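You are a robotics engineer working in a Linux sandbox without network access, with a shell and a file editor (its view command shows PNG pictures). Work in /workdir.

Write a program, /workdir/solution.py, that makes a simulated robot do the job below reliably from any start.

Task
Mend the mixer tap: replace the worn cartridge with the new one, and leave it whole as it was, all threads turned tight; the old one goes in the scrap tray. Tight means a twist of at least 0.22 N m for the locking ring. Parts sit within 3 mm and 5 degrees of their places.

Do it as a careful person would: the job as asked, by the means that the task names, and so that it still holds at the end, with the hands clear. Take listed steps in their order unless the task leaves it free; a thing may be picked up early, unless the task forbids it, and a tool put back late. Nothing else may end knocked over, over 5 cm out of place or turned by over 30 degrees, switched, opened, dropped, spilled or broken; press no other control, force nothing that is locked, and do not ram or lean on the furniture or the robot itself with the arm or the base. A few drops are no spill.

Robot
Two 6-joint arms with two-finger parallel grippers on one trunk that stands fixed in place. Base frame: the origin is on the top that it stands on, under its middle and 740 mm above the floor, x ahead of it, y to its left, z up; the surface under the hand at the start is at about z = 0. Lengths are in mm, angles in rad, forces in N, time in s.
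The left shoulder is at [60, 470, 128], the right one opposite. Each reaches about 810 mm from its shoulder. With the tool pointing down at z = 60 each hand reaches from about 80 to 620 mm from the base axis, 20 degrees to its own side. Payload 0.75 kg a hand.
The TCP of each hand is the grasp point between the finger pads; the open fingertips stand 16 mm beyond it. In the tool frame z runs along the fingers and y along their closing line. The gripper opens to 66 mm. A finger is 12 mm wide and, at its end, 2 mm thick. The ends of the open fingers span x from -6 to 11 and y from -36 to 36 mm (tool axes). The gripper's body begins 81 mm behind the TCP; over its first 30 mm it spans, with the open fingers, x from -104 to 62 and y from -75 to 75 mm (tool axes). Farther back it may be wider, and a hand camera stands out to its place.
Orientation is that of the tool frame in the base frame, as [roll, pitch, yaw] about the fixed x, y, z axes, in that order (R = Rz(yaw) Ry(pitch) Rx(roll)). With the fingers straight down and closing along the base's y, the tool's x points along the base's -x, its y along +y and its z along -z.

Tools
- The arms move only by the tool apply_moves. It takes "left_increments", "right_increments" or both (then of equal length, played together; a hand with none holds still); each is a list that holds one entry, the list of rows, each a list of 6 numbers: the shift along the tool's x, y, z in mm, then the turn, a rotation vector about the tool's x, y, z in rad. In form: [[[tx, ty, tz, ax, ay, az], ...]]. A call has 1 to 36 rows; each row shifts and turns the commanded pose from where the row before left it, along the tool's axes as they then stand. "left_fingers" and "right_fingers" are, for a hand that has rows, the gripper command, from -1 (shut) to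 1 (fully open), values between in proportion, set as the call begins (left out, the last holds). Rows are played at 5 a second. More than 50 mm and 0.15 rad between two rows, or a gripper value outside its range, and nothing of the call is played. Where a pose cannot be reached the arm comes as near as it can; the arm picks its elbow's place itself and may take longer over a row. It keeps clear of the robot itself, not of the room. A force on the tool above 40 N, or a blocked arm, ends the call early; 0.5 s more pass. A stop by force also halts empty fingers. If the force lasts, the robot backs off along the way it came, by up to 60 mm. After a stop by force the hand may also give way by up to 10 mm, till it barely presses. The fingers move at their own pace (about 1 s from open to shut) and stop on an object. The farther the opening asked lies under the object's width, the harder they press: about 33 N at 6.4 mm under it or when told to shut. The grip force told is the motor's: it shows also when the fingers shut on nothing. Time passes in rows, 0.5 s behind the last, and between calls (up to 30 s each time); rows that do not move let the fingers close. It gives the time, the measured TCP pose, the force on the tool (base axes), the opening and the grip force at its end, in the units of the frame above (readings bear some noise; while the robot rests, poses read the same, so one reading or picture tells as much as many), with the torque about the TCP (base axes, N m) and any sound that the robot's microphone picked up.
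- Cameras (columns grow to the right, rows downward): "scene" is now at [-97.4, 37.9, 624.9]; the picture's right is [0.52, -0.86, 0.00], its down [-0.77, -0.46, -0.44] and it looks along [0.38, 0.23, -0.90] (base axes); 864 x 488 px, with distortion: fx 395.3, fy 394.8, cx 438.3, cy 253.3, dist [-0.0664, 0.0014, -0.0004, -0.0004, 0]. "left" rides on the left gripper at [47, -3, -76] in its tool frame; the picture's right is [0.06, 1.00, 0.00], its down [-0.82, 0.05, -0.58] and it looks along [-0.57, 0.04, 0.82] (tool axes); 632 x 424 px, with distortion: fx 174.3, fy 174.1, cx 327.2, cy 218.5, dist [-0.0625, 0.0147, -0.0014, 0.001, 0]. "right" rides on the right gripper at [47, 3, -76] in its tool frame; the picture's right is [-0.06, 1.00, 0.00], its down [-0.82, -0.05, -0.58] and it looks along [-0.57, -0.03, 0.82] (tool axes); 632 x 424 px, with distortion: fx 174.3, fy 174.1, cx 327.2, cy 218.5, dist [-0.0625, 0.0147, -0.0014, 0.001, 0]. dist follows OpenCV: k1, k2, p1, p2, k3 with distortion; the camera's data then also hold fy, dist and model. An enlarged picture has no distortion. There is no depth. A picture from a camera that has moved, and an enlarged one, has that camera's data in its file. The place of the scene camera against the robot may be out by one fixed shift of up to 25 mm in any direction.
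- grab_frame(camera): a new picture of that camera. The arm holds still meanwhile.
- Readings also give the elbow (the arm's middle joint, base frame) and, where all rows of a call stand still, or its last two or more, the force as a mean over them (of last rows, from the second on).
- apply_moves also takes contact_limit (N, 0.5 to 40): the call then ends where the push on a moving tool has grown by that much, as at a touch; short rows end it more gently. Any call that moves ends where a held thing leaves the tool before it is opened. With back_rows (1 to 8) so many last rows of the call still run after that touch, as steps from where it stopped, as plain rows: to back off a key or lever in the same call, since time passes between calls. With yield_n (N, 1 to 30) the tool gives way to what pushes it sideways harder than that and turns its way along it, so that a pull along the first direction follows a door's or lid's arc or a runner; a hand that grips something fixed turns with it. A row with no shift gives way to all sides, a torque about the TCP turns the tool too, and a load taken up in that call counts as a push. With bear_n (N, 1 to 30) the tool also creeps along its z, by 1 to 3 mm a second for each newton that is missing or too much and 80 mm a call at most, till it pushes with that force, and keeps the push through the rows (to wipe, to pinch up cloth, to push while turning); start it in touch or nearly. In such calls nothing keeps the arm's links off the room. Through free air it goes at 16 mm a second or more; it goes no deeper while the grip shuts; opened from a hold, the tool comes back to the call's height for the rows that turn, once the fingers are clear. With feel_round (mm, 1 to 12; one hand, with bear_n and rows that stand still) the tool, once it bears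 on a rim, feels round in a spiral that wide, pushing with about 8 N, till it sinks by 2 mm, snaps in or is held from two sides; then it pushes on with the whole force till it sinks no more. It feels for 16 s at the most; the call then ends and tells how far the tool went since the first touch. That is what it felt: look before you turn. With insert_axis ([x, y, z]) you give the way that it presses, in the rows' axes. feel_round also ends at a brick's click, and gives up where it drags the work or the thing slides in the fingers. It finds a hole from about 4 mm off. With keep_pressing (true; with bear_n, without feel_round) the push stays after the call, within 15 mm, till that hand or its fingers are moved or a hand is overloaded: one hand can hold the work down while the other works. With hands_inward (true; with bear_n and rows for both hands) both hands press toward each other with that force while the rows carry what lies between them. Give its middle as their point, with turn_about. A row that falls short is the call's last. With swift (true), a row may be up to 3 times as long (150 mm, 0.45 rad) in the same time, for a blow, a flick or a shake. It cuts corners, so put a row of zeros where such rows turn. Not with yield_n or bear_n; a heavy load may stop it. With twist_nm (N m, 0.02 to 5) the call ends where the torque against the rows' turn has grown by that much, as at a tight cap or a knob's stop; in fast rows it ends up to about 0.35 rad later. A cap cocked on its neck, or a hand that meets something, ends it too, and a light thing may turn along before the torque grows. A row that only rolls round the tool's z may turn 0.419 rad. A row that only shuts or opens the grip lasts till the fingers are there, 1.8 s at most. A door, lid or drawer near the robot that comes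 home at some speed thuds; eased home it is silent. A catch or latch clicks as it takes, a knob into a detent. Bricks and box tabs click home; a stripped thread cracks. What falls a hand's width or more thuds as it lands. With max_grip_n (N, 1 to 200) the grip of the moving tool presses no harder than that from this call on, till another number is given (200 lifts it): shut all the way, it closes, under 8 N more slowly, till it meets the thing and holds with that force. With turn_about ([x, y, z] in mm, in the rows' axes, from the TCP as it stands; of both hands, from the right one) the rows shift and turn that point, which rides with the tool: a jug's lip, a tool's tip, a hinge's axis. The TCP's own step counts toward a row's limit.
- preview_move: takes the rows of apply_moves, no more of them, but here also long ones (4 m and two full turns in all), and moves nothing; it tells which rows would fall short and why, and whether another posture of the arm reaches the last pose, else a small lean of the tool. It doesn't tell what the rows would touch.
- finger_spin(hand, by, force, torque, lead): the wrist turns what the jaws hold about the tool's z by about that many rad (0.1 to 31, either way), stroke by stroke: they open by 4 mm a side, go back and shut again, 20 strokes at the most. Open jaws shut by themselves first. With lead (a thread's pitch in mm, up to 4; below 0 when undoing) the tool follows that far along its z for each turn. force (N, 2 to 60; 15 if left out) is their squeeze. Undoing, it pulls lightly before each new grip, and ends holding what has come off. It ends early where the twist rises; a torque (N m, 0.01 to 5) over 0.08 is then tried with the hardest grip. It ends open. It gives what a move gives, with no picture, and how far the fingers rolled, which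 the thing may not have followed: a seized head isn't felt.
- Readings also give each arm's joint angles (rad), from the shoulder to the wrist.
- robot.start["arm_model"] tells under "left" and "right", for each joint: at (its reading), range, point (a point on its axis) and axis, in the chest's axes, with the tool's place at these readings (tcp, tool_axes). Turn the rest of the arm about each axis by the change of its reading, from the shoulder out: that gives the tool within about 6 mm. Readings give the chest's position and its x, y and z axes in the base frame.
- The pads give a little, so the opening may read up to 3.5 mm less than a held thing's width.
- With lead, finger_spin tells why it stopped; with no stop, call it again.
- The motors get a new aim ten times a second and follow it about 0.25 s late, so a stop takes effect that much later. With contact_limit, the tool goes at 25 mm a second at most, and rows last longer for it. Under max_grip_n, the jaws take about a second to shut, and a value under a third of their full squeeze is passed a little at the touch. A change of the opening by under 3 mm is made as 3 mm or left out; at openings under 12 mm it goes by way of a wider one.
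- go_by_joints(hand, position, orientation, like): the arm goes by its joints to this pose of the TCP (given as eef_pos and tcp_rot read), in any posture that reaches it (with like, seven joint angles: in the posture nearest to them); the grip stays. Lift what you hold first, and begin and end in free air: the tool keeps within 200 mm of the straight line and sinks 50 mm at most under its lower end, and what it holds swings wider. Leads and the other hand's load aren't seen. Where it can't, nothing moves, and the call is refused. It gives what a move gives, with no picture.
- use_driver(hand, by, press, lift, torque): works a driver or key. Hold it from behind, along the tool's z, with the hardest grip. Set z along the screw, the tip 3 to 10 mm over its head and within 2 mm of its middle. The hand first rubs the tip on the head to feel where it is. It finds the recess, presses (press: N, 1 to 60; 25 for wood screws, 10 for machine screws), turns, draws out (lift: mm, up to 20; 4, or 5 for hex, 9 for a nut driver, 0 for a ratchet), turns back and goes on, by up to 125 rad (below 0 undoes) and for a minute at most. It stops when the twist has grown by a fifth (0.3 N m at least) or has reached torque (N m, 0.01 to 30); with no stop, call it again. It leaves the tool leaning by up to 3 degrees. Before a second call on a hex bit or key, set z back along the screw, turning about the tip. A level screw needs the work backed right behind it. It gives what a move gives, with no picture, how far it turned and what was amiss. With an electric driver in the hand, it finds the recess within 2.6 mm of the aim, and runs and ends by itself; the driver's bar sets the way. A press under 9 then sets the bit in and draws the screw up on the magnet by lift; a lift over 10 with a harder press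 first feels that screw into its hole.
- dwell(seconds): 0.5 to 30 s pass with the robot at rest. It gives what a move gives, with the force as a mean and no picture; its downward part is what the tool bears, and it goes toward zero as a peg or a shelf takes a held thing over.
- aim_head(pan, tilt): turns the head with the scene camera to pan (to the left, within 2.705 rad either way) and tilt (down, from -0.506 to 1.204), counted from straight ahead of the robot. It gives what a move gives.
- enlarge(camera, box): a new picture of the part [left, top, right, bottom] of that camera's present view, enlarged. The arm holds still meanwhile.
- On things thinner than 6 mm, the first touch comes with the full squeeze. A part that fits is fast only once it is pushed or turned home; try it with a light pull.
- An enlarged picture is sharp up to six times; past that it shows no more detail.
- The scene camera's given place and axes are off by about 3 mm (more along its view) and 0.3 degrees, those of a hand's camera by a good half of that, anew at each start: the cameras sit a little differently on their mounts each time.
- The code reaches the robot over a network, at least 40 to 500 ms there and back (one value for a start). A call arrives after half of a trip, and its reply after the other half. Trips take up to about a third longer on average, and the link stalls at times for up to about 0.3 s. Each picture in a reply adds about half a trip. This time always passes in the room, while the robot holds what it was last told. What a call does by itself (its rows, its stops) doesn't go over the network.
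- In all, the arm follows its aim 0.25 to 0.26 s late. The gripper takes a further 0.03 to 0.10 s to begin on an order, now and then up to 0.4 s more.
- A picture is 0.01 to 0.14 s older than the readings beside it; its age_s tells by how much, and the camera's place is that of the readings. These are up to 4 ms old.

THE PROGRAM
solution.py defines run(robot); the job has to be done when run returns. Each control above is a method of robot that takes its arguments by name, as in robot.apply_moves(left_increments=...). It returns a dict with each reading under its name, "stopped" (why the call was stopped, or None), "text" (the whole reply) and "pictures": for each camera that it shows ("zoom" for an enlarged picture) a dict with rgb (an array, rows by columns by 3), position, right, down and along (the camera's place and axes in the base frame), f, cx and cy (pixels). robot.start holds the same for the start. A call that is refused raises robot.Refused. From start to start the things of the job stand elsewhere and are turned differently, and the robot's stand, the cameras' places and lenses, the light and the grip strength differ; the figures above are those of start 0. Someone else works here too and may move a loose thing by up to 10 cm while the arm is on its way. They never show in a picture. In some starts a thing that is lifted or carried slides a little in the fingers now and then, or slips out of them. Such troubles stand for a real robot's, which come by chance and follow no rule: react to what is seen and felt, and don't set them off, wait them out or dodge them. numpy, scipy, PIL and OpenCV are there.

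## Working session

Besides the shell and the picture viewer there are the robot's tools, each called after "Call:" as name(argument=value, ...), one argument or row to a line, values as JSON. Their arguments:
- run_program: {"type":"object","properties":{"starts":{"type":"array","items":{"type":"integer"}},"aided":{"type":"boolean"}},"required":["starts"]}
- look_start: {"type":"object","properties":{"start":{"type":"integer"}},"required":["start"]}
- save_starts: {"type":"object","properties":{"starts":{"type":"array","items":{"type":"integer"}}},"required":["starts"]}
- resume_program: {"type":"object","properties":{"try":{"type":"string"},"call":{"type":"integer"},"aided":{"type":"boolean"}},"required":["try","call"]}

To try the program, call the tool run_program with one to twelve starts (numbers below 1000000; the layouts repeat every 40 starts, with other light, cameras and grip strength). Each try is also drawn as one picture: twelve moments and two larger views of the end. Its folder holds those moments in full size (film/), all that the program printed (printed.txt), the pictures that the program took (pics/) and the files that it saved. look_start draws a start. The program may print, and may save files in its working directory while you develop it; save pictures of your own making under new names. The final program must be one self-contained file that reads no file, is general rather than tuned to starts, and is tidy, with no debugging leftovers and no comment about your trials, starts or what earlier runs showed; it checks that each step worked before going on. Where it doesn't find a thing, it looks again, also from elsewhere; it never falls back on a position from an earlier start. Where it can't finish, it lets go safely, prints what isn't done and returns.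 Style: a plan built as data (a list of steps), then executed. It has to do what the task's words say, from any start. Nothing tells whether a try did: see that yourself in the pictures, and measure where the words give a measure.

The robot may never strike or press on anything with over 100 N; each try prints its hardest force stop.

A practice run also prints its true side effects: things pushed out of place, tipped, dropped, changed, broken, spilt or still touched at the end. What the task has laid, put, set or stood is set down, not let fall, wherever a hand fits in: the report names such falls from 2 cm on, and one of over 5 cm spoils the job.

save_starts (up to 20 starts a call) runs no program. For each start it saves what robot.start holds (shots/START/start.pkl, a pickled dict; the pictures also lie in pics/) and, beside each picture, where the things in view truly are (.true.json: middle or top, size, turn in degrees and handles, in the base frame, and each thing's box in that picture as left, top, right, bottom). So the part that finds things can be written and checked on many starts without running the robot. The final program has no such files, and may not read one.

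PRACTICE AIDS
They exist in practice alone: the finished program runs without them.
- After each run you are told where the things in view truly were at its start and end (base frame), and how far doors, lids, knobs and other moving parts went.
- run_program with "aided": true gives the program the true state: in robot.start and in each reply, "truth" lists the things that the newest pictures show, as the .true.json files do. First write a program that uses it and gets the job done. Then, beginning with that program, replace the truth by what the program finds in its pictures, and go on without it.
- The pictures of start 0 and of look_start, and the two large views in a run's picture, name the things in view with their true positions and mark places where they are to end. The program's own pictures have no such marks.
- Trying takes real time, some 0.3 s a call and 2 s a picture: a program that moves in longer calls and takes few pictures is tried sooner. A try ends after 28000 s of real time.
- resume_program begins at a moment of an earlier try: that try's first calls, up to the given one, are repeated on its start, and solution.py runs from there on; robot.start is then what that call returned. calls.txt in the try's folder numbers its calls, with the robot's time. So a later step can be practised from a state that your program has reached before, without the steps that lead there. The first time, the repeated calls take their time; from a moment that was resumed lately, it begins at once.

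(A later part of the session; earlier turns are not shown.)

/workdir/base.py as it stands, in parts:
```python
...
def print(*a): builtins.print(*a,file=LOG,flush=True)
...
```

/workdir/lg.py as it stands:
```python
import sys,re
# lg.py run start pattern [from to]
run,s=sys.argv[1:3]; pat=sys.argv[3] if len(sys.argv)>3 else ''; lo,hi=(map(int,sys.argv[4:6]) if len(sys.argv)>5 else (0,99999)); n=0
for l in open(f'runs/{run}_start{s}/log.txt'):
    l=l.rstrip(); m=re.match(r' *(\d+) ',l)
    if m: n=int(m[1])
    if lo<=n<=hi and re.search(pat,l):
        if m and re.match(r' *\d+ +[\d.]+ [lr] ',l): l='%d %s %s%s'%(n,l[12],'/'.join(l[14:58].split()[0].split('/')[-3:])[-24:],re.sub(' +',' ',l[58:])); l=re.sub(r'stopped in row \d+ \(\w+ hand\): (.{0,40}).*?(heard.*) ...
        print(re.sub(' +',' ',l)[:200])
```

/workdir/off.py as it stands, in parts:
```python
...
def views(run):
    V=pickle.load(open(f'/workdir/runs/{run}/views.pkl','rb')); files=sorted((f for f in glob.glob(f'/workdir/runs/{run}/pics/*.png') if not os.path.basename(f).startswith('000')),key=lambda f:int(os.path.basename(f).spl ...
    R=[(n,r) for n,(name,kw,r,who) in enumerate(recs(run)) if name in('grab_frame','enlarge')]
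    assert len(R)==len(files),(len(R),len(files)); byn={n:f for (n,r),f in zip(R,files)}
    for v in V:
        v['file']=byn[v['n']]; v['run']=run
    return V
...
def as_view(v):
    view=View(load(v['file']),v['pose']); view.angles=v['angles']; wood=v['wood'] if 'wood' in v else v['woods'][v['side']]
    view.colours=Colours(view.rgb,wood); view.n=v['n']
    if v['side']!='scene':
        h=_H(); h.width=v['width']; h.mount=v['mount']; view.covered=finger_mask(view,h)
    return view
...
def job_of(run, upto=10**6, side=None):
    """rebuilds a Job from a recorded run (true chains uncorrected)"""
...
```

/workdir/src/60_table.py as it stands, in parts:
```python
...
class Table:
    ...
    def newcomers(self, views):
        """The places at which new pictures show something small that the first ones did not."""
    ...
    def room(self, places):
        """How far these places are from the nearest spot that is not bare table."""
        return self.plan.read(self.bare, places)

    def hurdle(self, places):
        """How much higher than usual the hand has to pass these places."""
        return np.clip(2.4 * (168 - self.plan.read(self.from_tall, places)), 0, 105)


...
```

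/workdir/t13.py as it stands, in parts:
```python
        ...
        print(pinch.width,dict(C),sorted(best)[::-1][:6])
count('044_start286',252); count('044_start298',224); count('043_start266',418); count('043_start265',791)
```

Call:
run_program(
  starts=[286,298,304,307,320,323,326,329],
  aided=true,
)

```text
start 286: the program ran to its end; ended at 352 s after 186 calls; force stops 0; side effects: none; picture: runs/045_start286/film.png
truly, at the start (base frame, mm): new cartridge middle [169.0, 197.0, 34.0], turned 134.0 degrees; locking ring middle [320.0, 20.0, 141.0], turned -90.0 degrees; tap lever middle [320.0, 58.0, 177.0], turned -90.0 degrees; tray top [310.0, 290.0, 4.0], turned -55.0 degrees; scrap tray middle [310.0, 290.0, 13.0], turned -55.0 degrees
truly, at the end (base frame, mm): new cartridge middle [169.0, 195.0, 34.0], turned 128.0 degrees; locking ring middle [320.0, 20.0, 141.0], turned -90.0 degrees; tap lever middle [-29.0, 227.0, 23.0], turned 8.0 degrees; worn cartridge middle [320.0, 20.0, 146.0], turned -90.0 degrees; tray top [310.0, 290.0, 4.0], turned -55.0 degrees; scrap tray middle [310.0, 290.0, 13.0], turned -55.0 degrees; shelf stud box middle [110.0, 670.0, 14.0], turned -172.0 degrees
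Trouble: the lever slipped out.
Trouble: the lever has fallen where it cannot be seen or reached.
Trouble: the lever has fallen where it cannot be seen or reached.
Trouble: the lever has fallen where it cannot be seen or reached.
Not done: pull the lever off and put it aside; unscrew the locking ring and put it aside; pull the worn cartridge out and put it in the scrap tray; put the new cartridge in; screw the locking ring tight; push the lever on; take the hands away.
calls 186 clock 351.8 real 288 MB 341

start 298: the program ran to its end; ended at 803 s after 620 calls; force stops 0; side effects: none; picture: runs/045_start298/film.png
truly, at the start (base frame, mm): new cartridge middle [240.0, 222.0, 34.0], turned 131.0 degrees; locking ring middle [320.0, 20.0, 141.0], turned -90.0 degrees; tap lever middle [320.0, 58.0, 177.0], turned -90.0 degrees; tray top [224.0, 399.0, 4.0], turned -115.0 degrees; scrap tray middle [224.0, 399.0, 13.0], turned -115.0 degrees
truly, at the end (base frame, mm): new cartridge middle [320.0, 20.0, 146.0], turned 89.0 degrees; locking ring middle [320.0, 20.0, 141.0], turned 97.0 degrees; tap lever middle [320.0, 58.0, 177.0], turned -90.0 degrees; worn cartridge middle [217.0, 415.0, 38.0], turned -43.0 degrees; tray top [224.0, 399.0, 4.0], turned -115.0 degrees; scrap tray middle [224.0, 399.0, 13.0], turned -115.0 degrees; shelf stud box middle [110.0, 670.0, 14.0], turned -172.0 degrees
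Trouble: the lever slipped out.
Trouble: the worn cartridge slipped out.
The tap is mended.
calls 620 clock 803.3 real 666 MB 395

start 304: the program ran to its end; ended at 1610 s after 1165 calls; force stops 0; side effects: none; picture: runs/045_start304/film.png
truly, at the start (base frame, mm): new cartridge middle [123.0, 109.0, 34.0], turned 38.0 degrees; locking ring middle [220.0, 20.0, 141.0], turned -90.0 degrees; tap lever middle [220.0, 58.0, 177.0], turned -90.0 degrees; tray top [212.0, 316.0, 4.0], turned -83.0 degrees; scrap tray middle [212.0, 316.0, 13.0], turned -83.0 degrees; leaflet middle [465.0, 127.0, 133.0], turned -93.0 degrees
truly, at the end (base frame, mm): new cartridge middle [220.0, 21.0, 146.0], turned -90.0 degrees; locking ring middle [220.0, 20.0, 141.0], turned -162.0 degrees; tap lever middle [220.0, 58.0, 177.0], turned -90.0 degrees; worn cartridge middle [211.0, 323.0, 38.0], turned 92.0 degrees; tray top [212.0, 316.0, 4.0], turned -83.0 degrees; scrap tray middle [212.0, 316.0, 13.0], turned -83.0 degrees; leaflet middle [465.0, 127.0, 133.0], turned -93.0 degrees
Trouble: the lever slipped out.
Trouble: the lever has fallen where it cannot be seen or reached.
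Trouble: the lever slipped out.
Trouble: the worn cartridge slipped out.
Trouble: the new cartridge slipped out.
The tap is mended.
calls 1165 clock 1610.0 real 1242 MB 440

start 307: the program ran to its end; ended at 565 s after 473 calls; force stops 1, the hardest at 40 N; side effects: none; picture: runs/045_start307/film.png
truly, at the start (base frame, mm): new cartridge middle [226.0, 27.0, 34.0], turned 134.0 degrees; locking ring middle [320.0, 20.0, 141.0], turned -90.0 degrees; tap lever middle [320.0, 58.0, 177.0], turned -90.0 degrees; tray top [399.0, 281.0, 4.0], turned -105.0 degrees; scrap tray middle [399.0, 281.0, 13.0], turned -105.0 degrees; leaflet middle [621.0, 168.0, 133.0], turned -82.0 degrees
truly, at the end (base frame, mm): locking ring middle [320.0, 20.0, 141.0], turned 134.0 degrees; tap lever middle [320.0, 58.0, 177.0], turned -90.0 degrees; worn cartridge middle [417.0, 297.0, 38.0], turned -72.0 degrees; tray top [399.0, 281.0, 4.0], turned -105.0 degrees; scrap tray middle [399.0, 281.0, 13.0], turned -105.0 degrees; shelf stud box middle [110.0, 670.0, 14.0], turned -172.0 degrees
Trouble: the locking ring slipped out.
The tap is mended.
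calls 473 clock 565.0 real 472 MB 337

start 320: the program ran to its end; ended at 340 s after 159 calls; force stops 2, the hardest at 40 N; side effects: none; picture: runs/045_start320/film.png
truly, at the start (base frame, mm): new cartridge middle [401.0, 157.0, 34.0], turned 57.0 degrees; locking ring middle [320.0, 20.0, 141.0], turned -90.0 degrees; tap lever middle [320.0, 58.0, 177.0], turned -90.0 degrees; tray top [227.0, 398.0, 4.0], turned -119.0 degrees; scrap tray middle [227.0, 398.0, 13.0], turned -119.0 degrees; leaflet middle [577.0, 167.0, 133.0], turned -85.0 degrees
truly, at the end (base frame, mm): new cartridge middle [401.0, 157.0, 34.0], turned 57.0 degrees; locking ring middle [320.0, 20.0, 141.0], turned -90.0 degrees; tap lever middle [272.0, 115.0, 39.0], turned -95.0 degrees; worn cartridge middle [320.0, 20.0, 146.0], turned -90.0 degrees; tray top [227.0, 398.0, 4.0], turned -119.0 degrees; scrap tray middle [227.0, 398.0, 13.0], turned -119.0 degrees; shelf stud box middle [110.0, 670.0, 14.0], turned -172.0 degrees
Trouble: the lever slipped out.
Trouble: the lever has fallen where it cannot be seen or reached.
Trouble: the left arm was stopped on its way (stopped in row 7 (left hand): the force on the tool passed its limit at 40 N (the readings are from after the stop); the commanded pose is now the measured one).
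Trouble: the left arm was stopped on its way (stopped in row 2 (left hand): the force on the tool passed its limit at 40 N (the readings are from after the stop); the commanded pose is now the measured one).
Trouble: the left arm cannot reach there.
Not done: pull the lever off and put it aside; unscrew the locking ring and put it aside; pull the worn cartridge out and put it in the scrap tray; put the new cartridge in; screw the locking ring tight; push the lever on; take the hands away.
calls 159 clock 339.4 real 273 MB 343

start 323: the program ran to its end; ended at 1017 s after 750 calls; force stops 0; side effects: none; picture: runs/045_start323/film.png
truly, at the start (base frame, mm): new cartridge middle [165.0, 53.0, 34.0], turned -118.0 degrees; locking ring middle [320.0, 20.0, 141.0], turned -90.0 degrees; tap lever middle [320.0, 58.0, 177.0], turned -90.0 degrees; tray top [161.0, 272.0, 4.0], turned 89.0 degrees; scrap tray middle [161.0, 272.0, 13.0], turned 89.0 degrees
truly, at the end (base frame, mm): new cartridge middle [319.0, 20.0, 146.0], turned -90.0 degrees; locking ring middle [320.0, 20.0, 141.0], turned 174.0 degrees; tap lever middle [321.0, 58.0, 177.0], turned -91.0 degrees; worn cartridge middle [153.0, 278.0, 38.0], turned -88.0 degrees; tray top [161.0, 272.0, 4.0], turned 89.0 degrees; scrap tray middle [161.0, 272.0, 13.0], turned 89.0 degrees; shelf stud box middle [110.0, 670.0, 14.0], turned -172.0 degrees
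Trouble: the lever slipped out.
Trouble: the locking ring slipped out.
Trouble: the worn cartridge slipped out.
Trouble: the locking ring slipped out.
The tap is mended.
calls 750 clock 1016.5 real 802 MB 379

start 326: the program ran to its end; ended at 981 s after 709 calls; force stops 0; side effects: none; picture: runs/045_start326/film.png
truly, at the start (base frame, mm): new cartridge middle [169.0, 197.0, 34.0], turned 134.0 degrees; locking ring middle [320.0, 20.0, 141.0], turned -90.0 degrees; tap lever middle [320.0, 58.0, 177.0], turned -90.0 degrees; tray top [310.0, 290.0, 4.0], turned -55.0 degrees; scrap tray middle [310.0, 290.0, 13.0], turned -55.0 degrees
truly, at the end (base frame, mm): new cartridge middle [320.0, 19.0, 146.0], turned -90.0 degrees; locking ring middle [320.0, 20.0, 141.0], turned 96.0 degrees; tap lever middle [320.0, 58.0, 177.0], turned -89.0 degrees; worn cartridge middle [306.0, 301.0, 38.0], turned -28.0 degrees; tray top [310.0, 290.0, 4.0], turned -55.0 degrees; scrap tray middle [310.0, 290.0, 13.0], turned -55.0 degrees; shelf stud box middle [110.0, 670.0, 14.0], turned -172.0 degrees
Trouble: the lever slipped out.
Trouble: the worn cartridge slipped out.
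Trouble: the new cartridge slipped out.
The tap is mended.
calls 709 clock 981.3 real 775 MB 384

start 329: the program ran to its end; ended at 805 s after 543 calls; force stops 1, the hardest at 47 N; side effects: mx worn was dropped, not set down; picture: runs/045_start329/film.png
truly, at the start (base frame, mm): new cartridge middle [60.0, 233.0, 34.0], turned -3.0 degrees; locking ring middle [170.0, -30.0, 141.0], turned -90.0 degrees; tap lever middle [170.0, 8.0, 177.0], turned -90.0 degrees; tray top [217.0, 315.0, 4.0], turned -71.0 degrees; scrap tray middle [217.0, 315.0, 13.0], turned -71.0 degrees
truly, at the end (base frame, mm): new cartridge middle [60.0, 233.0, 34.0], turned -3.0 degrees; locking ring middle [66.0, 133.0, 12.0], turned 137.0 degrees; tap lever middle [-54.0, 231.0, 23.0], turned -89.0 degrees; worn cartridge middle [265.0, 12.0, 18.0], turned 175.0 degrees; tray top [217.0, 315.0, 4.0], turned -71.0 degrees; scrap tray middle [217.0, 315.0, 13.0], turned -71.0 degrees
Trouble: the lever slipped out.
Trouble: the locking ring slipped out.
Trouble: the left hand is not where it should be.
Trouble: the worn cartridge slipped out.
Trouble: the worn cartridge has fallen where it cannot be seen or reached.
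Trouble: the worn cartridge has fallen where it cannot be seen or reached.
Trouble: the worn cartridge has fallen where it cannot be seen or reached.
Not done: pull the worn cartridge out and put it in the scrap tray; put the new cartridge in; screw the locking ring tight; push the lever on; take the hands away.
calls 543 clock 804.7 real 610 MB 386
```

```bash
cd /workdir; for s in 286 320 329; do echo == $s; python3 lg.py 045 $s 'DROP|TROUBLE|MAKESH|GRIP|STOP|SEEN|LIKELY' | sed 's/recover\/stand_up\///; s/ q \[.*//' | cut -c1-200 | awk '{k=$2 $3; if (k=="NOGRIP" && p==k) {c++} else {if (c) print "   ..." c " more"; c=0; print}; p=k}' | head -48; done; python3 - <<'E'
import cv2, numpy as np
a=[cv2.imread(f'runs/045_start{s}/film.png')[600:,:640] for s in (286,320,329,304)]
cv2.imwrite('v/f044.png',np.vstack([np.hstack(a[:2]),np.hstack(a[2:])]))
E
```

```text
== 286
DROP lever [286.19 22.22 229.19] after 49.93337339348302
 75 TROUBLE remove/put_aside/carry/travel/feel_hold: the lever slipped out
 81 LIKELY lever [313. 15. 188.] TRUE [-35.91 221.56 23. ] 0
 88 SEEN3 left lever near [313. 15. 188.] score 0.27 at [325. 17. 194.] tilt 97 low 126.3 err [ 353. -169. 146.] TRUE [-36. 222. 23.] 0 (5 s)
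 96 LIKELY lever [261. 22. 58.] TRUE [-35.91 221.56 23. ] 0
 105 SEEN3 left lever near [261. 22. 58.] score 0.27 at [276. -1. 61.] tilt 35 low 38.5 err [ 331. -183. 34.] TRUE [-36. 222. 23.] 0 (6 s)
 105 LIKELY lever [342. 28. 58.] TRUE [-35.91 221.56 23. ] 0
 112 SEEN3 left lever near [342. 28. 58.] score 0.31 at [303. 6. 41.] tilt 4 low 39.2 err [ 347. -178. 39.] TRUE [-36. 222. 23.] 0 (5 s)
 112 TROUBLE remove/stand_up: the lever has fallen where it cannot be seen or reached
 117 LIKELY lever [313. 15. 188.] TRUE [-35.91 221.56 23. ] 0
 124 SEEN3 left lever near [313. 15. 188.] score 0.25 at [308. 11. 205.] tilt 172 low 149.9 err [ 344. -176. 154.] TRUE [-36. 222. 23.] 0 (5 s)
 132 LIKELY lever [261. 22. 58.] TRUE [-35.91 221.56 23. ] 0
 141 SEEN3 left lever near [261. 22. 58.] score 0.27 at [276. -2. 63.] tilt 36 low 40.2 err [ 330. -183. 36.] TRUE [-36. 222. 23.] 0 (5 s)
 141 LIKELY lever [342. 28. 58.] TRUE [-35.91 221.56 23. ] 0
 148 SEEN3 left lever near [342. 28. 58.] score 0.31 at [303. 3. 43.] tilt 1 low 42.1 err [ 345. -181. 42.] TRUE [-36. 222. 23.] 0 (5 s)
 148 TROUBLE remove/stand_up: the lever has fallen where it cannot be seen or reached
 153 LIKELY lever [313. 15. 188.] TRUE [-35.91 221.56 23. ] 0
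 160 SEEN3 left lever near [313. 15. 188.] score 0.29 at [321. 8. 190.] tilt 99 low 126.1 err [ 348. -177. 143.] TRUE [-36. 222. 23.] 0 (6 s)
 168 LIKELY lever [261. 22. 58.] TRUE [-35.91 221.56 23. ] 0
 177 SEEN3 left lever near [261. 22. 58.] score 0.25 at [239. 57. 64.] tilt 87 low 43.2 err [ 304. -198. 39.] TRUE [-36. 222. 23.] 0 (5 s)
 177 LIKELY lever [342. 28. 58.] TRUE [-35.91 221.56 23. ] 0
 184 SEEN3 left lever near [342. 28. 58.] score 0.27 at [304. 12. 45.] tilt 4 low 43.1 err [ 348. -173. 45.] TRUE [-36. 222. 23.] 0 (5 s)
 184 TROUBLE remove/stand_up: the lever has fallen where it cannot be seen or reached
== 320
DROP lever [278.78 48.75 232.66] after 74.01533132200424
 65 TROUBLE remove/put_aside/carry/travel/feel_hold: the lever slipped out
 66 LIKELY lever [326. 21. 188.] TRUE [326.08 57.3 212. ] 0
 73 SEEN3 left lever near [326. 21. 188.] score 0.24 at [323. 12. 199.] tilt 171 low 161.3 err [ 41. -64. 143.] TRUE [278. 116. 39.] 52 (5 s)
 81 LIKELY lever [273. 87. 58.] TRUE [278.08 116.3 39. ] 52
 90 SEEN3 left lever near [273. 87. 58.] score 0.34 at [293. 44. 59.] tilt 76 low 39.1 err [ 29. -40. 46.] TRUE [278. 116. 39.] 52 (5 s)
 90 LIKELY lever [274. 156. 18.] TRUE [278.08 116.3 39. ] 52
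 97 SEEN3 left lever near [274. 156. 18.] score 0.29 at [283. 77. 32.] tilt 39 low 2.5 err [ 4. 5. -14.] TRUE [278. 116. 39.] 52 (6 s)
 97 LIKELY lever [253. 47. 58.] TRUE [278.08 116.3 39. ] 52
 104 SEEN3 left lever near [253. 47. 58.] score 0.28 at [279. 88. 47.] tilt 11 low 42.7 err [ 3. -69. 23.] TRUE [278. 116. 39.] 52 (6 s)
 104 LIKELY lever [329. 55. 58.] TRUE [278.08 116.3 39. ] 52
 111 SEEN3 left lever near [329. 55. 58.] score 0.33 at [267. 83. 61.] tilt 92 low 39.4 err [ 16. -69. 20.] TRUE [278. 116. 39.] 52 (5 s)
 111 TROUBLE remove/stand_up: the lever has fallen where it cannot be seen or reached
 111 LIKELY lever [326. 21. 188.] TRUE [278.08 116.3 39. ] 52
 118 SEEN3 left lever near [326. 21. 188.] score 0.34 at [340. 20. 188.] tilt 91 low 125.4 err [ 51. -59. 126.] TRUE [278. 116. 39.] 52 (5 s)
 126 LIKELY lever [273. 87. 58.] TRUE [278.08 116.3 39. ] 52
 135 SEEN3 left lever near [273. 87. 58.] score 0.29 at [292. 52. 61.] tilt 88 low 40.7 err [ 32. -29. 42.] TRUE [278. 116. 39.] 52 (5 s)
 135 LIKELY lever [274. 156. 18.] TRUE [278.08 116.3 39. ] 52
 142 SEEN3 left lever near [274. 156. 18.] score 0.25 at [289. 78. 52.] tilt 57 low -0.7 err [ 5. 3. -4.] TRUE [278. 116. 39.] 52 (6 s)
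 142 LIKELY lever [253. 47. 58.] TRUE [278.08 116.3 39. ] 52
 149 SEEN3 left lever near [253. 47. 58.] score 0.31 at [315. 64. 75.] tilt 119 low 39.6 err [ 4. -79. 44.] TRUE [278. 116. 39.] 52 (5 s)
 149 LIKELY lever [329. 55. 58.] TRUE [278.08 116.3 39. ] 52
 153 TROUBLE remove/stand_up/sightings/see_fallen/travel: the left arm was stopped on its way (stopped in row 7 (left hand): the force on the tool passed its limit at 40 N (the readings are from after
 153 LIKELY lever [326. 21. 188.] TRUE [278.08 116.3 39. ] 52
 155 TROUBLE remove/stand_up/sightings/see_fallen/travel: the left arm was stopped on its way (stopped in row 2 (left hand): the force on the tool passed its limit at 40 N (the readings are from after
 157 TROUBLE free_hands/move: the left arm cannot reach there
== 329
DROP lever [166.92 -29.83 230.95] after 46.16789101374042
 72 TROUBLE remove/put_aside/carry/travel/feel_hold: the lever slipped out
DROP locking ring [165.19 -29.88 191.83] after 26.206674694096105
 190 TROUBLE remove/take_off/move/feel_hold: the locking ring slipped out
 229 TROUBLE remove/take_off/unscrew/take_new_hold/settle: the left hand is not where it should be
DROP worn cartridge [169.21 -0.81 232.68] after 64.7846390168313
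 299 TROUBLE scrap_worn/carry/travel/feel_hold: the worn cartridge slipped out
 307 LIKELY worn cartridge [166. -29. 145.] TRUE [260.6 13.15 18. ] 90
 320 SEEN3 left worn cartridge near [166. -29. 145.] score 0.24 at [151. -35. 169.] tilt 135 low 119.2 err [-85. -48. 128.] TRUE [261. 13. 18.] 90 (3 s)
 328 LIKELY worn cartridge [152. 1. 58.] TRUE [260.6 13.15 18. ] 90
 341 SEEN3 left worn cartridge near [152. 1. 58.] score 0.18 at [147. -27. 80.] tilt 123 low 39.3 err [-142. -36. 43.] TRUE [261. 13. 18.] 90 (3 s)
 341 LIKELY worn cartridge [230. -5. 18.] TRUE [260.6 13.15 18. ] 90
 352 SEEN3 left worn cartridge near [230. -5. 18.] score 0.48 at [265. -19. 15.] tilt 90 low -2.4 err [ 5. 2. -3.] TRUE [261. 13. 18.] 90 (2 s)
 352 NO GRIP regular [265. -19. 15.] most 4.0 (0.0 s)
   ...1 more
 366 SEEN3 right worn cartridge near [230. -5. 18.] score 0.47 at [265. -31. 18.] tilt 96 low -3.3 err [ 7. -11. -4.] TRUE [261. 13. 18.] 90 (2 s)
 366 NO GRIP regular [265. -31. 18.] most 4.0 (0.0 s)
   ...1 more
 366 LIKELY worn cartridge [208. -3. 58.] TRUE [260.6 13.15 18. ] 90
 381 SEEN3 left worn cartridge near [208. -3. 58.] score 0.19 at [198. -1. 57.] tilt 57 low 42.8 err [-80. -37. 58.] TRUE [261. 13. 18.] 90 (3 s)
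 381 TROUBLE scrap_worn/stand_up: the worn cartridge has fallen where it cannot be seen or reached
 388 LIKELY worn cartridge [166. -29. 145.] TRUE [260.6 13.15 18. ] 90
 401 SEEN3 left worn cartridge near [166. -29. 145.] score 0.29 at [166. -13. 183.] tilt 142 low 127.3 err [-98. -46. 138.] TRUE [261. 13. 18.] 90 (2 s)
 409 LIKELY worn cartridge [152. 1. 58.] TRUE [260.6 13.15 18. ] 90
 422 SEEN3 left worn cartridge near [152. 1. 58.] score 0.14 at [154. -27. 71.] tilt 119 low 34.6 err [-136. -37. 37.] TRUE [261. 13. 18.] 90 (2 s)
 422 LIKELY worn cartridge [230. -5. 18.] TRUE [260.6 13.15 18. ] 90
 433 SEEN3 left worn cartridge near [230. -5. 18.] score 0.49 at [264. -20. 18.] tilt 90 low 0.5 err [4. 1. 0.] TRUE [261. 13. 18.] 90 (3 s)
 433 NO GRIP regular [264. -20. 18.] most 4.0 (0.0 s)
   ...1 more
 446 SEEN3 right worn cartridge near [230. -5. 18.] score 0.45 at [263. -31. 25.] tilt 98 low 2.3 err [ 5. -11. 2.] TRUE [261. 13. 18.] 90 (3 s)
 446 NO GRIP regular [263. -31. 25.] most 4.0 (0.0 s)
   ...1 more
 446 LIKELY worn cartridge [208. -3. 58.] TRUE [260.6 13.15 18. ] 90
 461 SEEN3 left worn cartridge near [208. -3. 58.] score 0.16 at [174. -18. 42.] tilt 12 low 37.8 err [-82. -37. 57.] TRUE [261. 13. 18.] 90 (3 s)
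 461 TROUBLE scrap_worn/stand_up: the worn cartridge has fallen where it cannot be seen or reached
 468 LIKELY worn cartridge [166. -29. 145.] TRUE [260.6 13.15 18. ] 90
 481 SEEN3 left worn cartridge near [166. -29. 145.] score 0.24 at [168. -39. 166.] tilt 140 low 112.7 err [-101. -32. 123.] TRUE [261. 13. 18.] 90 (3 s)
 489 LIKELY worn cartridge [152. 1. 58.] TRUE [260.6 13.15 18. ] 90
 502 SEEN3 left worn cartridge near [152. 1. 58.] score 0.16 at [185. -17. 81.] tilt 128 low 36.7 err [-77. -3. 42.] TRUE [261. 13. 18.] 90 (3 s)
 502 LIKELY worn cartridge [230. -5. 18.] TRUE [260.6 13.15 18. ] 90
 513 SEEN3 left worn cartridge near [230. -5. 18.] score 0.49 at [263. -18. 17.] tilt 91 low -0.7 err [ 4. 3. -1.] TRUE [261. 13. 18.] 90 (3 s)
 513 NO GRIP regular [263. -18. 17.] most 4.0 (0.0 s)
   ...1 more
 526 SEEN3 right worn cartridge near [230. -5. 18.] score 0.46 at [263. -31. 19.] tilt 98 low -3.9 err [ 5. -11. -4.] TRUE [261. 13. 18.] 90 (3 s)
 526 NO GRIP regular [263. -31. 19.] most 4.0 (0.0 s)
   ...1 more
 526 LIKELY worn cartridge [208. -3. 58.] TRUE [260.6 13.15 18. ] 90
 541 SEEN3 left worn cartridge near [208. -3. 58.] score 0.16 at [198. 36. 56.] tilt 68 low 40.1 err [-31. 21. 51.] TRUE [261. 13. 18.] 90 (3 s)
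```

View /workdir/v/f044.png

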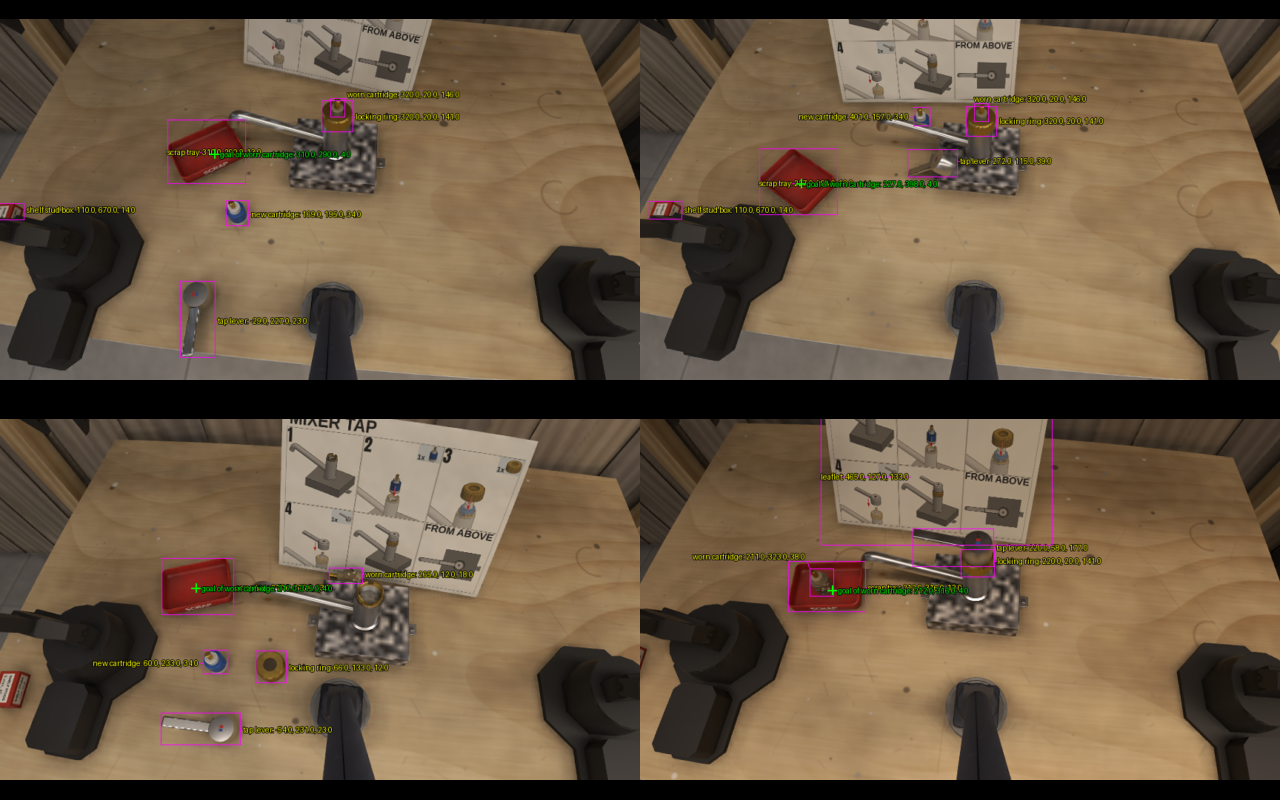

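```bash
cd /workdir; python3 lg.py 045 320 '.' 140 160 | cut -c1-220; echo; python3 lg.py 045 329 '.' 186 240 | cut -c1-200; cat > t17.py <<'E'
from mc import *
def patches(run,n):
    job=job_of(run,n); V=[v for v in views(run) if v['side']=='scene' and v['n']<=n][-3:][::-1]; vs=[as_view(v) for v in V]
    for p in job.table.newcomers(vs): print(p, 'hurdle',job.table.hurdle(p),'room',job.table.room(p))
patches('045_start286',96); print(); patches('043_start265',791)
E
python3 t17.py
```

```text
 140 picture left remove/stand_up/sightings/see_fallen/add
141 l see_fallen/travel/follow p 243.0 92.9 232.9 tilt 0.3 q6 2.09 F -5.4 13.5 -6.7 tw 0.05 w 65.9
 142 picture left remove/stand_up/sightings/see_fallen/add
 142 SEEN3 left lever near [274. 156. 18.] score 0.25 at [289. 78. 52.] tilt 57 low -0.7 err [ 5. 3. -4.] TRUE [278. 116. 39.] 52 (6 s)
 142 LIKELY lever [253. 47. 58.] TRUE [278.08 116.3 39. ] 52
143 l tings/see_fallen/fingers p 241.9 91.0 233.2 tilt 0.7 q6 2.10 F 2.2 -6.4 2.1 tw-0.00 w 65.9
144 l see_fallen/travel/follow p 18.4 4.7 231.2 tilt 0.3 q6-2.09 F-12.5 21.0 -11.0 tw 0.01 w 65.9
 145 picture left remove/stand_up/sightings/see_fallen/add
146 l see_fallen/travel/follow p 221.0 109.2 232.7 tilt 0.2 q6-0.01 F 7.0-14.1 6.3 tw 0.01 w 65.9
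 147 picture left remove/stand_up/sightings/see_fallen/add
148 l see_fallen/travel/follow p 212.0 -12.2 230.3 tilt 0.1 q6 2.10 F -7.1 22.6 -11.3 tw 0.01 w 65.9
 149 picture left remove/stand_up/sightings/see_fallen/add
 149 SEEN3 left lever near [253. 47. 58.] score 0.31 at [315. 64. 75.] tilt 119 low 39.6 err [ 4. -79. 44.] TRUE [278. 116. 39.] 52 (5 s)
 149 LIKELY lever [329. 55. 58.] TRUE [278.08 116.3 39. ] 52
150 l tings/see_fallen/fingers p 212.0 -12.3 231.0 tilt 0.1 q6 2.10 F 0.8 -3.6 1.6 tw 0.05 w 65.9
151 l see_fallen/travel/follow p 392.7 66.6 235.8 tilt 0.7 q6-2.10 F -5.2 5.7 -2.6 tw 0.02 w 65.9
 152 picture left remove/stand_up/sightings/see_fallen/add
153 l see_fallen/travel/follow p 381.5 65.2 229.2 tilt 2.3 q6-1.72 F 19.7-25.0 19.9 tw-0.06 w 65.9 STOP the force on the tool passed its limit a 
 153 TROUBLE remove/stand_up/sightings/see_fallen/travel: the left arm was stopped on its way (stopped in row 7 (left hand): the force on the tool passed its limit at 40 N (the readings are from after
 153 LIKELY lever [326. 21. 188.] TRUE [278.08 116.3 39. ] 52
154 l tings/see_fallen/fingers p 383.9 65.2 232.7 tilt 1.5 q6-1.72 F 7.3-10.4 4.0 tw 0.07 w 65.9
155 l see_fallen/travel/follow p 384.7 65.0 223.3 tilt 2.8 q6-1.72 F -1.2 1.1 -6.0 tw-0.05 w 65.9 STOP the force on the tool passed its limit a 
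 155 TROUBLE remove/stand_up/sightings/see_fallen/travel: the left arm was stopped on its way (stopped in row 2 (left hand): the force on the tool passed its limit at 40 N (the readings are from after
156 l free_hands/press p 383.9 65.0 228.7 tilt 2.1 q6-1.72 F -3.7 5.3 -10.4 tw-0.06 w 65.9
157 l free_hands/fingers p 380.6 68.5 245.3 tilt 1.2 q6-1.72 F 20.8-24.9 22.2 tw-0.02 w 65.9
 157 TROUBLE free_hands/move: the left arm cannot reach there
159 l finish/withdraw/follow p 295.6 443.8 332.5 tilt 1.6 q6 0.07 F 9.8 -1.4 7.3 tw 0.06 w 65.9

186 l take_off/move/follow p -1.0 0.4 191.8 tilt 0.0 q6 2.67 F -4.4 24.6 -9.5 tw 0.01 w 52.9
DROP locking ring [165.19 -29.88 191.83] after 26.206674694096105
187 l take_off/move/fingers p -0.7 0.5 192.6 tilt 0.0 q6 2.67 F -0.6 3.9 -3.1 tw 0.02 w 58.8
188 l take_off/move/fingers p -0.7 0.6 192.9 tilt 0.0 q6 2.67 F -1.2 9.1 -0.2 tw 0.04 w 8.7
189 l move/holds/fingers p -0.4 0.7 193.5 tilt 0.1 q6 2.67 F -2.7 18.2 -3.2 tw 0.01 w 8.7
190 l feel_hold/holds/fingers p -0.5 0.8 193.7 tilt 0.1 q6 2.67 F 0.8 2.1 0.2 tw 0.02 w 8.7
 190 TROUBLE remove/take_off/move/feel_hold: the locking ring slipped out
191 l free_hands/holds/fingers p -0.8 0.6 194.5 tilt 0.0 q6 2.67 F -3.5 18.8 -4.0 tw-0.03 w 8.7
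192 l free_hands/lower/nudge p -1.3 1.0 192.8 tilt 0.3 q6 2.67 F 4.6-20.8 7.7 tw-0.01 w 8.7
193 l free_hands/lower/nudge p -1.0 1.1 192.8 tilt 0.4 q6 2.67 F 5.3-21.4 8.7 tw 0.02 w 8.7
194 l free_hands/lower/nudge p -1.5 0.8 192.6 tilt 0.8 q6 2.67 F 3.7-21.5 23.0 tw-0.04 w 8.7
195 l free_hands/press p -1.2 0.7 192.6 tilt 1.1 q6 2.67 F 4.8-22.2 12.4 tw-0.00 w 8.7
196 l free_hands/fingers p -0.4 0.9 193.2 tilt 0.9 q6 2.67 F -2.5 8.9 -2.9 tw-0.01 w 28.6
197 l free_hands/move/follow p -1.9 1.3 227.6 tilt 0.5 q6 2.67 F -4.2 26.6 -12.9 tw 0.02 w 28.6
198 l remove/is_on_tap/fingers p -1.9 1.5 228.4 tilt 0.5 q6 2.67 F -4.0 19.9 -10.6 tw-0.00 w 65.6
200 l is_on_tap/travel/follow p 0.3 0.3 232.8 tilt 0.3 q6 0.00 F 6.9-29.8 11.9 tw 0.00 w 65.6
 201 picture left remove/is_on_tap/see_on_tap
 201 MATCH remove/is_on_tap/see_on_tap locking ring share 0.87 seat [-0.6 -0.8 6.1] turn [ 0.2 -0.7 -0. ] (0.1 s)
202 l crew/grip_on_tap/fingers p 0.6 0.5 233.5 tilt 0.1 q6 0.00 F -1.0 9.8 -7.0 tw 0.01 w 65.6
204 l see_on_tap/travel/follow p 0.7 0.3 178.0 tilt 0.4 q6-2.70 F 1.5 -7.1 -2.6 tw-0.04 w 65.6
 205 picture left remove/take_off/unscrew/grip_on_tap/see_on_tap
 205 MATCH remove/take_off/unscrew/grip_on_tap/see_on_tap locking ring share 0.75 seat [-0.2 1.1 6.1] turn [-0.5 0.6 -0. ] (0.1 s)
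206 l grasp/settle/nudge p 0.7 0.6 183.7 tilt 0.1 q6-2.71 F 0.1 3.2 -8.0 tw-0.00 w 65.6
207 l grasp/settle/nudge p -0.2 -0.1 185.8 tilt 0.3 q6-2.70 F 0.1 -2.4 -3.8 tw 0.01 w 65.6
208 l grasp/settle/nudge p -0.1 -1.0 183.6 tilt 0.2 q6-2.70 F -0.1 -1.4 4.7 tw-0.04 w 65.6
209 l grasp/settle/nudge p 0.3 -0.3 181.8 tilt 0.2 q6-2.70 F 0.2 0.3 2.0 tw-0.03 w 65.6
210 l grasp/settle/nudge p -0.1 2.2 182.5 tilt 0.2 q6-2.69 F -4.6 22.7 -9.6 tw 0.03 w 65.6
211 l grasp/settle/nudge p -0.5 0.7 183.5 tilt 0.1 q6-2.70 F -6.2 23.4 -8.9 tw-0.03 w 65.6
212 l grasp/settle/nudge p -0.4 -0.5 183.9 tilt 0.2 q6-2.71 F -3.6 16.4 -6.0 tw-0.01 w 65.6
213 l grasp/lower/nudge p -1.1 -0.4 179.6 tilt 0.1 q6-2.70 F 5.0-26.0 7.6 tw 0.02 w 65.6
214 l grasp/lower/nudge p 0.3 0.1 176.3 tilt 0.1 q6-2.70 F 4.7-26.4 7.0 tw-0.00 w 65.6
215 l grasp/lower/nudge p 0.8 -0.1 173.4 tilt 0.1 q6-2.70 F 5.2-25.8 6.8 tw 0.05 w 65.6
216 l grasp/lower/nudge p -0.6 -0.1 169.9 tilt 0.1 q6-2.69 F 0.7 1.1 4.5 tw 0.04 w 65.6
217 l grasp/lower/nudge p -0.3 -0.3 166.8 tilt 0.1 q6-2.70 F 3.2-20.7 3.2 tw-0.04 w 65.6
218 l grasp/lower/nudge p 0.4 0.2 163.0 tilt 0.2 q6-2.71 F 5.1-26.0 6.5 tw-0.06 w 65.6
219 l grasp/lower/nudge p -0.3 0.5 159.6 tilt 0.3 q6-2.70 F 1.9 -4.5 6.9 tw 0.02 w 65.6
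220 l grasp/lower/nudge p 0.0 0.1 154.4 tilt 0.3 q6-2.70 F 1.3 -5.7 7.0 tw 0.01 w 65.6
221 l grasp/settle/nudge p 0.4 0.5 156.8 tilt 0.1 q6-2.70 F -0.1 -2.6 -5.8 tw 0.01 w 65.6
222 l rip_on_tap/grasp/fingers p -0.5 0.8 157.0 tilt 0.3 q6-2.71 F -2.3 2.8 -0.6 tw-0.06 w 52.9
223 l take_off/unscrew/roll p 18.6 -21.2 156.9 tilt 3.5 q6-1.05 F 0.5 2.7 2.5 tw 0.05 w 26.5 STOP the force on the tool passed its limit a 
224 l take_off/unscrew/roll p 22.5 -27.0 157.7 tilt 3.1 q6-0.69 F 0.0 -1.6 -0.3 tw-0.08 w 0.0 STOP the held thing left the tool; the comman 
225 l take_off/unscrew/roll p 24.1 -29.3 157.1 tilt 2.8 q6 1.09 F 3.6 -8.2 0.7 tw 0.09 w 0.0
226 l unscrew/move/follow p 24.1 -28.5 160.2 tilt 2.7 q6 1.09 F -2.0 4.0 -8.4 tw-0.07 w 0.0
227 l crew/take_new_hold/press p 23.8 -27.7 160.4 tilt 2.4 q6 1.09 F 0.1 -2.8 -3.7 tw-0.04 w 0.0
228 l ew/take_new_hold/fingers p 208.8 0.4 162.6 tilt 2.5 q6 1.09 F 13.2-15.7 3.2 tw-0.18 w 65.3
229 l screw/take_new_hold/roll p 220.0 0.2 168.1 tilt 2.0 q6-2.68 F 16.8 -3.9 3.6 tw-0.41 w 63.6
 229 TROUBLE remove/take_off/unscrew/take_new_hold/settle: the left hand is not where it should be
230 l free_hands/press p 220.6 0.3 168.5 tilt 1.9 q6-2.68 F 4.2 -7.9 0.4 tw-0.04 w 65.3
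231 l free_hands/fingers p 220.5 0.0 168.7 tilt 1.8 q6-2.68 F 3.2 -9.5 1.1 tw-0.01 w 65.5
232 l free_hands/move/follow p 218.1 1.8 238.5 tilt 1.3 q6-2.69 F -6.5 23.7 -13.2 tw-0.08 w 65.6
233 l crew/grip_on_tap/fingers p 216.7 1.0 239.4 tilt 0.9 q6-2.69 F 1.3 -5.8 -0.2 tw-0.04 w 65.6
235 l see_on_tap/travel/follow p -0.7 0.0 191.0 tilt 0.8 q6-2.70 F 6.5-27.1 8.1 tw-0.04 w 65.6
 236 picture left remove/take_off/unscrew/grip_on_tap/see_on_tap
 236 MATCH remove/take_off/unscrew/grip_on_tap/see_on_tap locking ring share 0.79 seat [-0.3 1.4 5.8] turn [-0.7 0.5 -0. ] (0.1 s)
237 l grasp/settle/nudge p 0.2 0.3 183.1 tilt 0.4 q6-2.70 F 2.3-12.7 0.7 tw-0.01 w 65.6
238 l grasp/lower/nudge p 1.2 0.3 179.0 tilt 0.3 q6-2.71 F 0.7 -9.2 6.9 tw-0.08 w 65.6
239 l grasp/lower/nudge p 0.9 0.3 177.4 tilt 0.1 q6-2.70 F 1.2 -2.8 4.7 tw 0.00 w 65.6
240 l grasp/lower/nudge p -0.9 0.2 173.0 tilt 0.1 q6-2.70 F 1.3 -4.0 6.7 tw 0.03 w 65.6
[460.  20.   0.] hurdle 28.837208 room 62.999992
[520.  -5.   0.] hurdle 105.0 room 21.968998
[500.  65.   0.] hurdle 103.57206 room 46.968998
[-20. 230.   0.] hurdle 19.2 room 90.0
[-85. 230.   0.] hurdle 105.0 room 25.0

[-20. 165.   0.] hurdle 74.47442 room 25.0
[-30. 230.   0.] hurdle 105.0 room 26.968998
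[ 20. 110.   0.] hurdle 0.0 room 0.0
[135. 235.   0.] hurdle 0.0 room 5.0
[-320.  395.    0.] hurdle 103.386055 room 21.968998
[-335.  310.    0.] hurdle 105.0 room 20.984499
[235.  95.   0.] hurdle 0.0 room 10.0
[160. 165.   0.] hurdle 0.0 room 0.0
```

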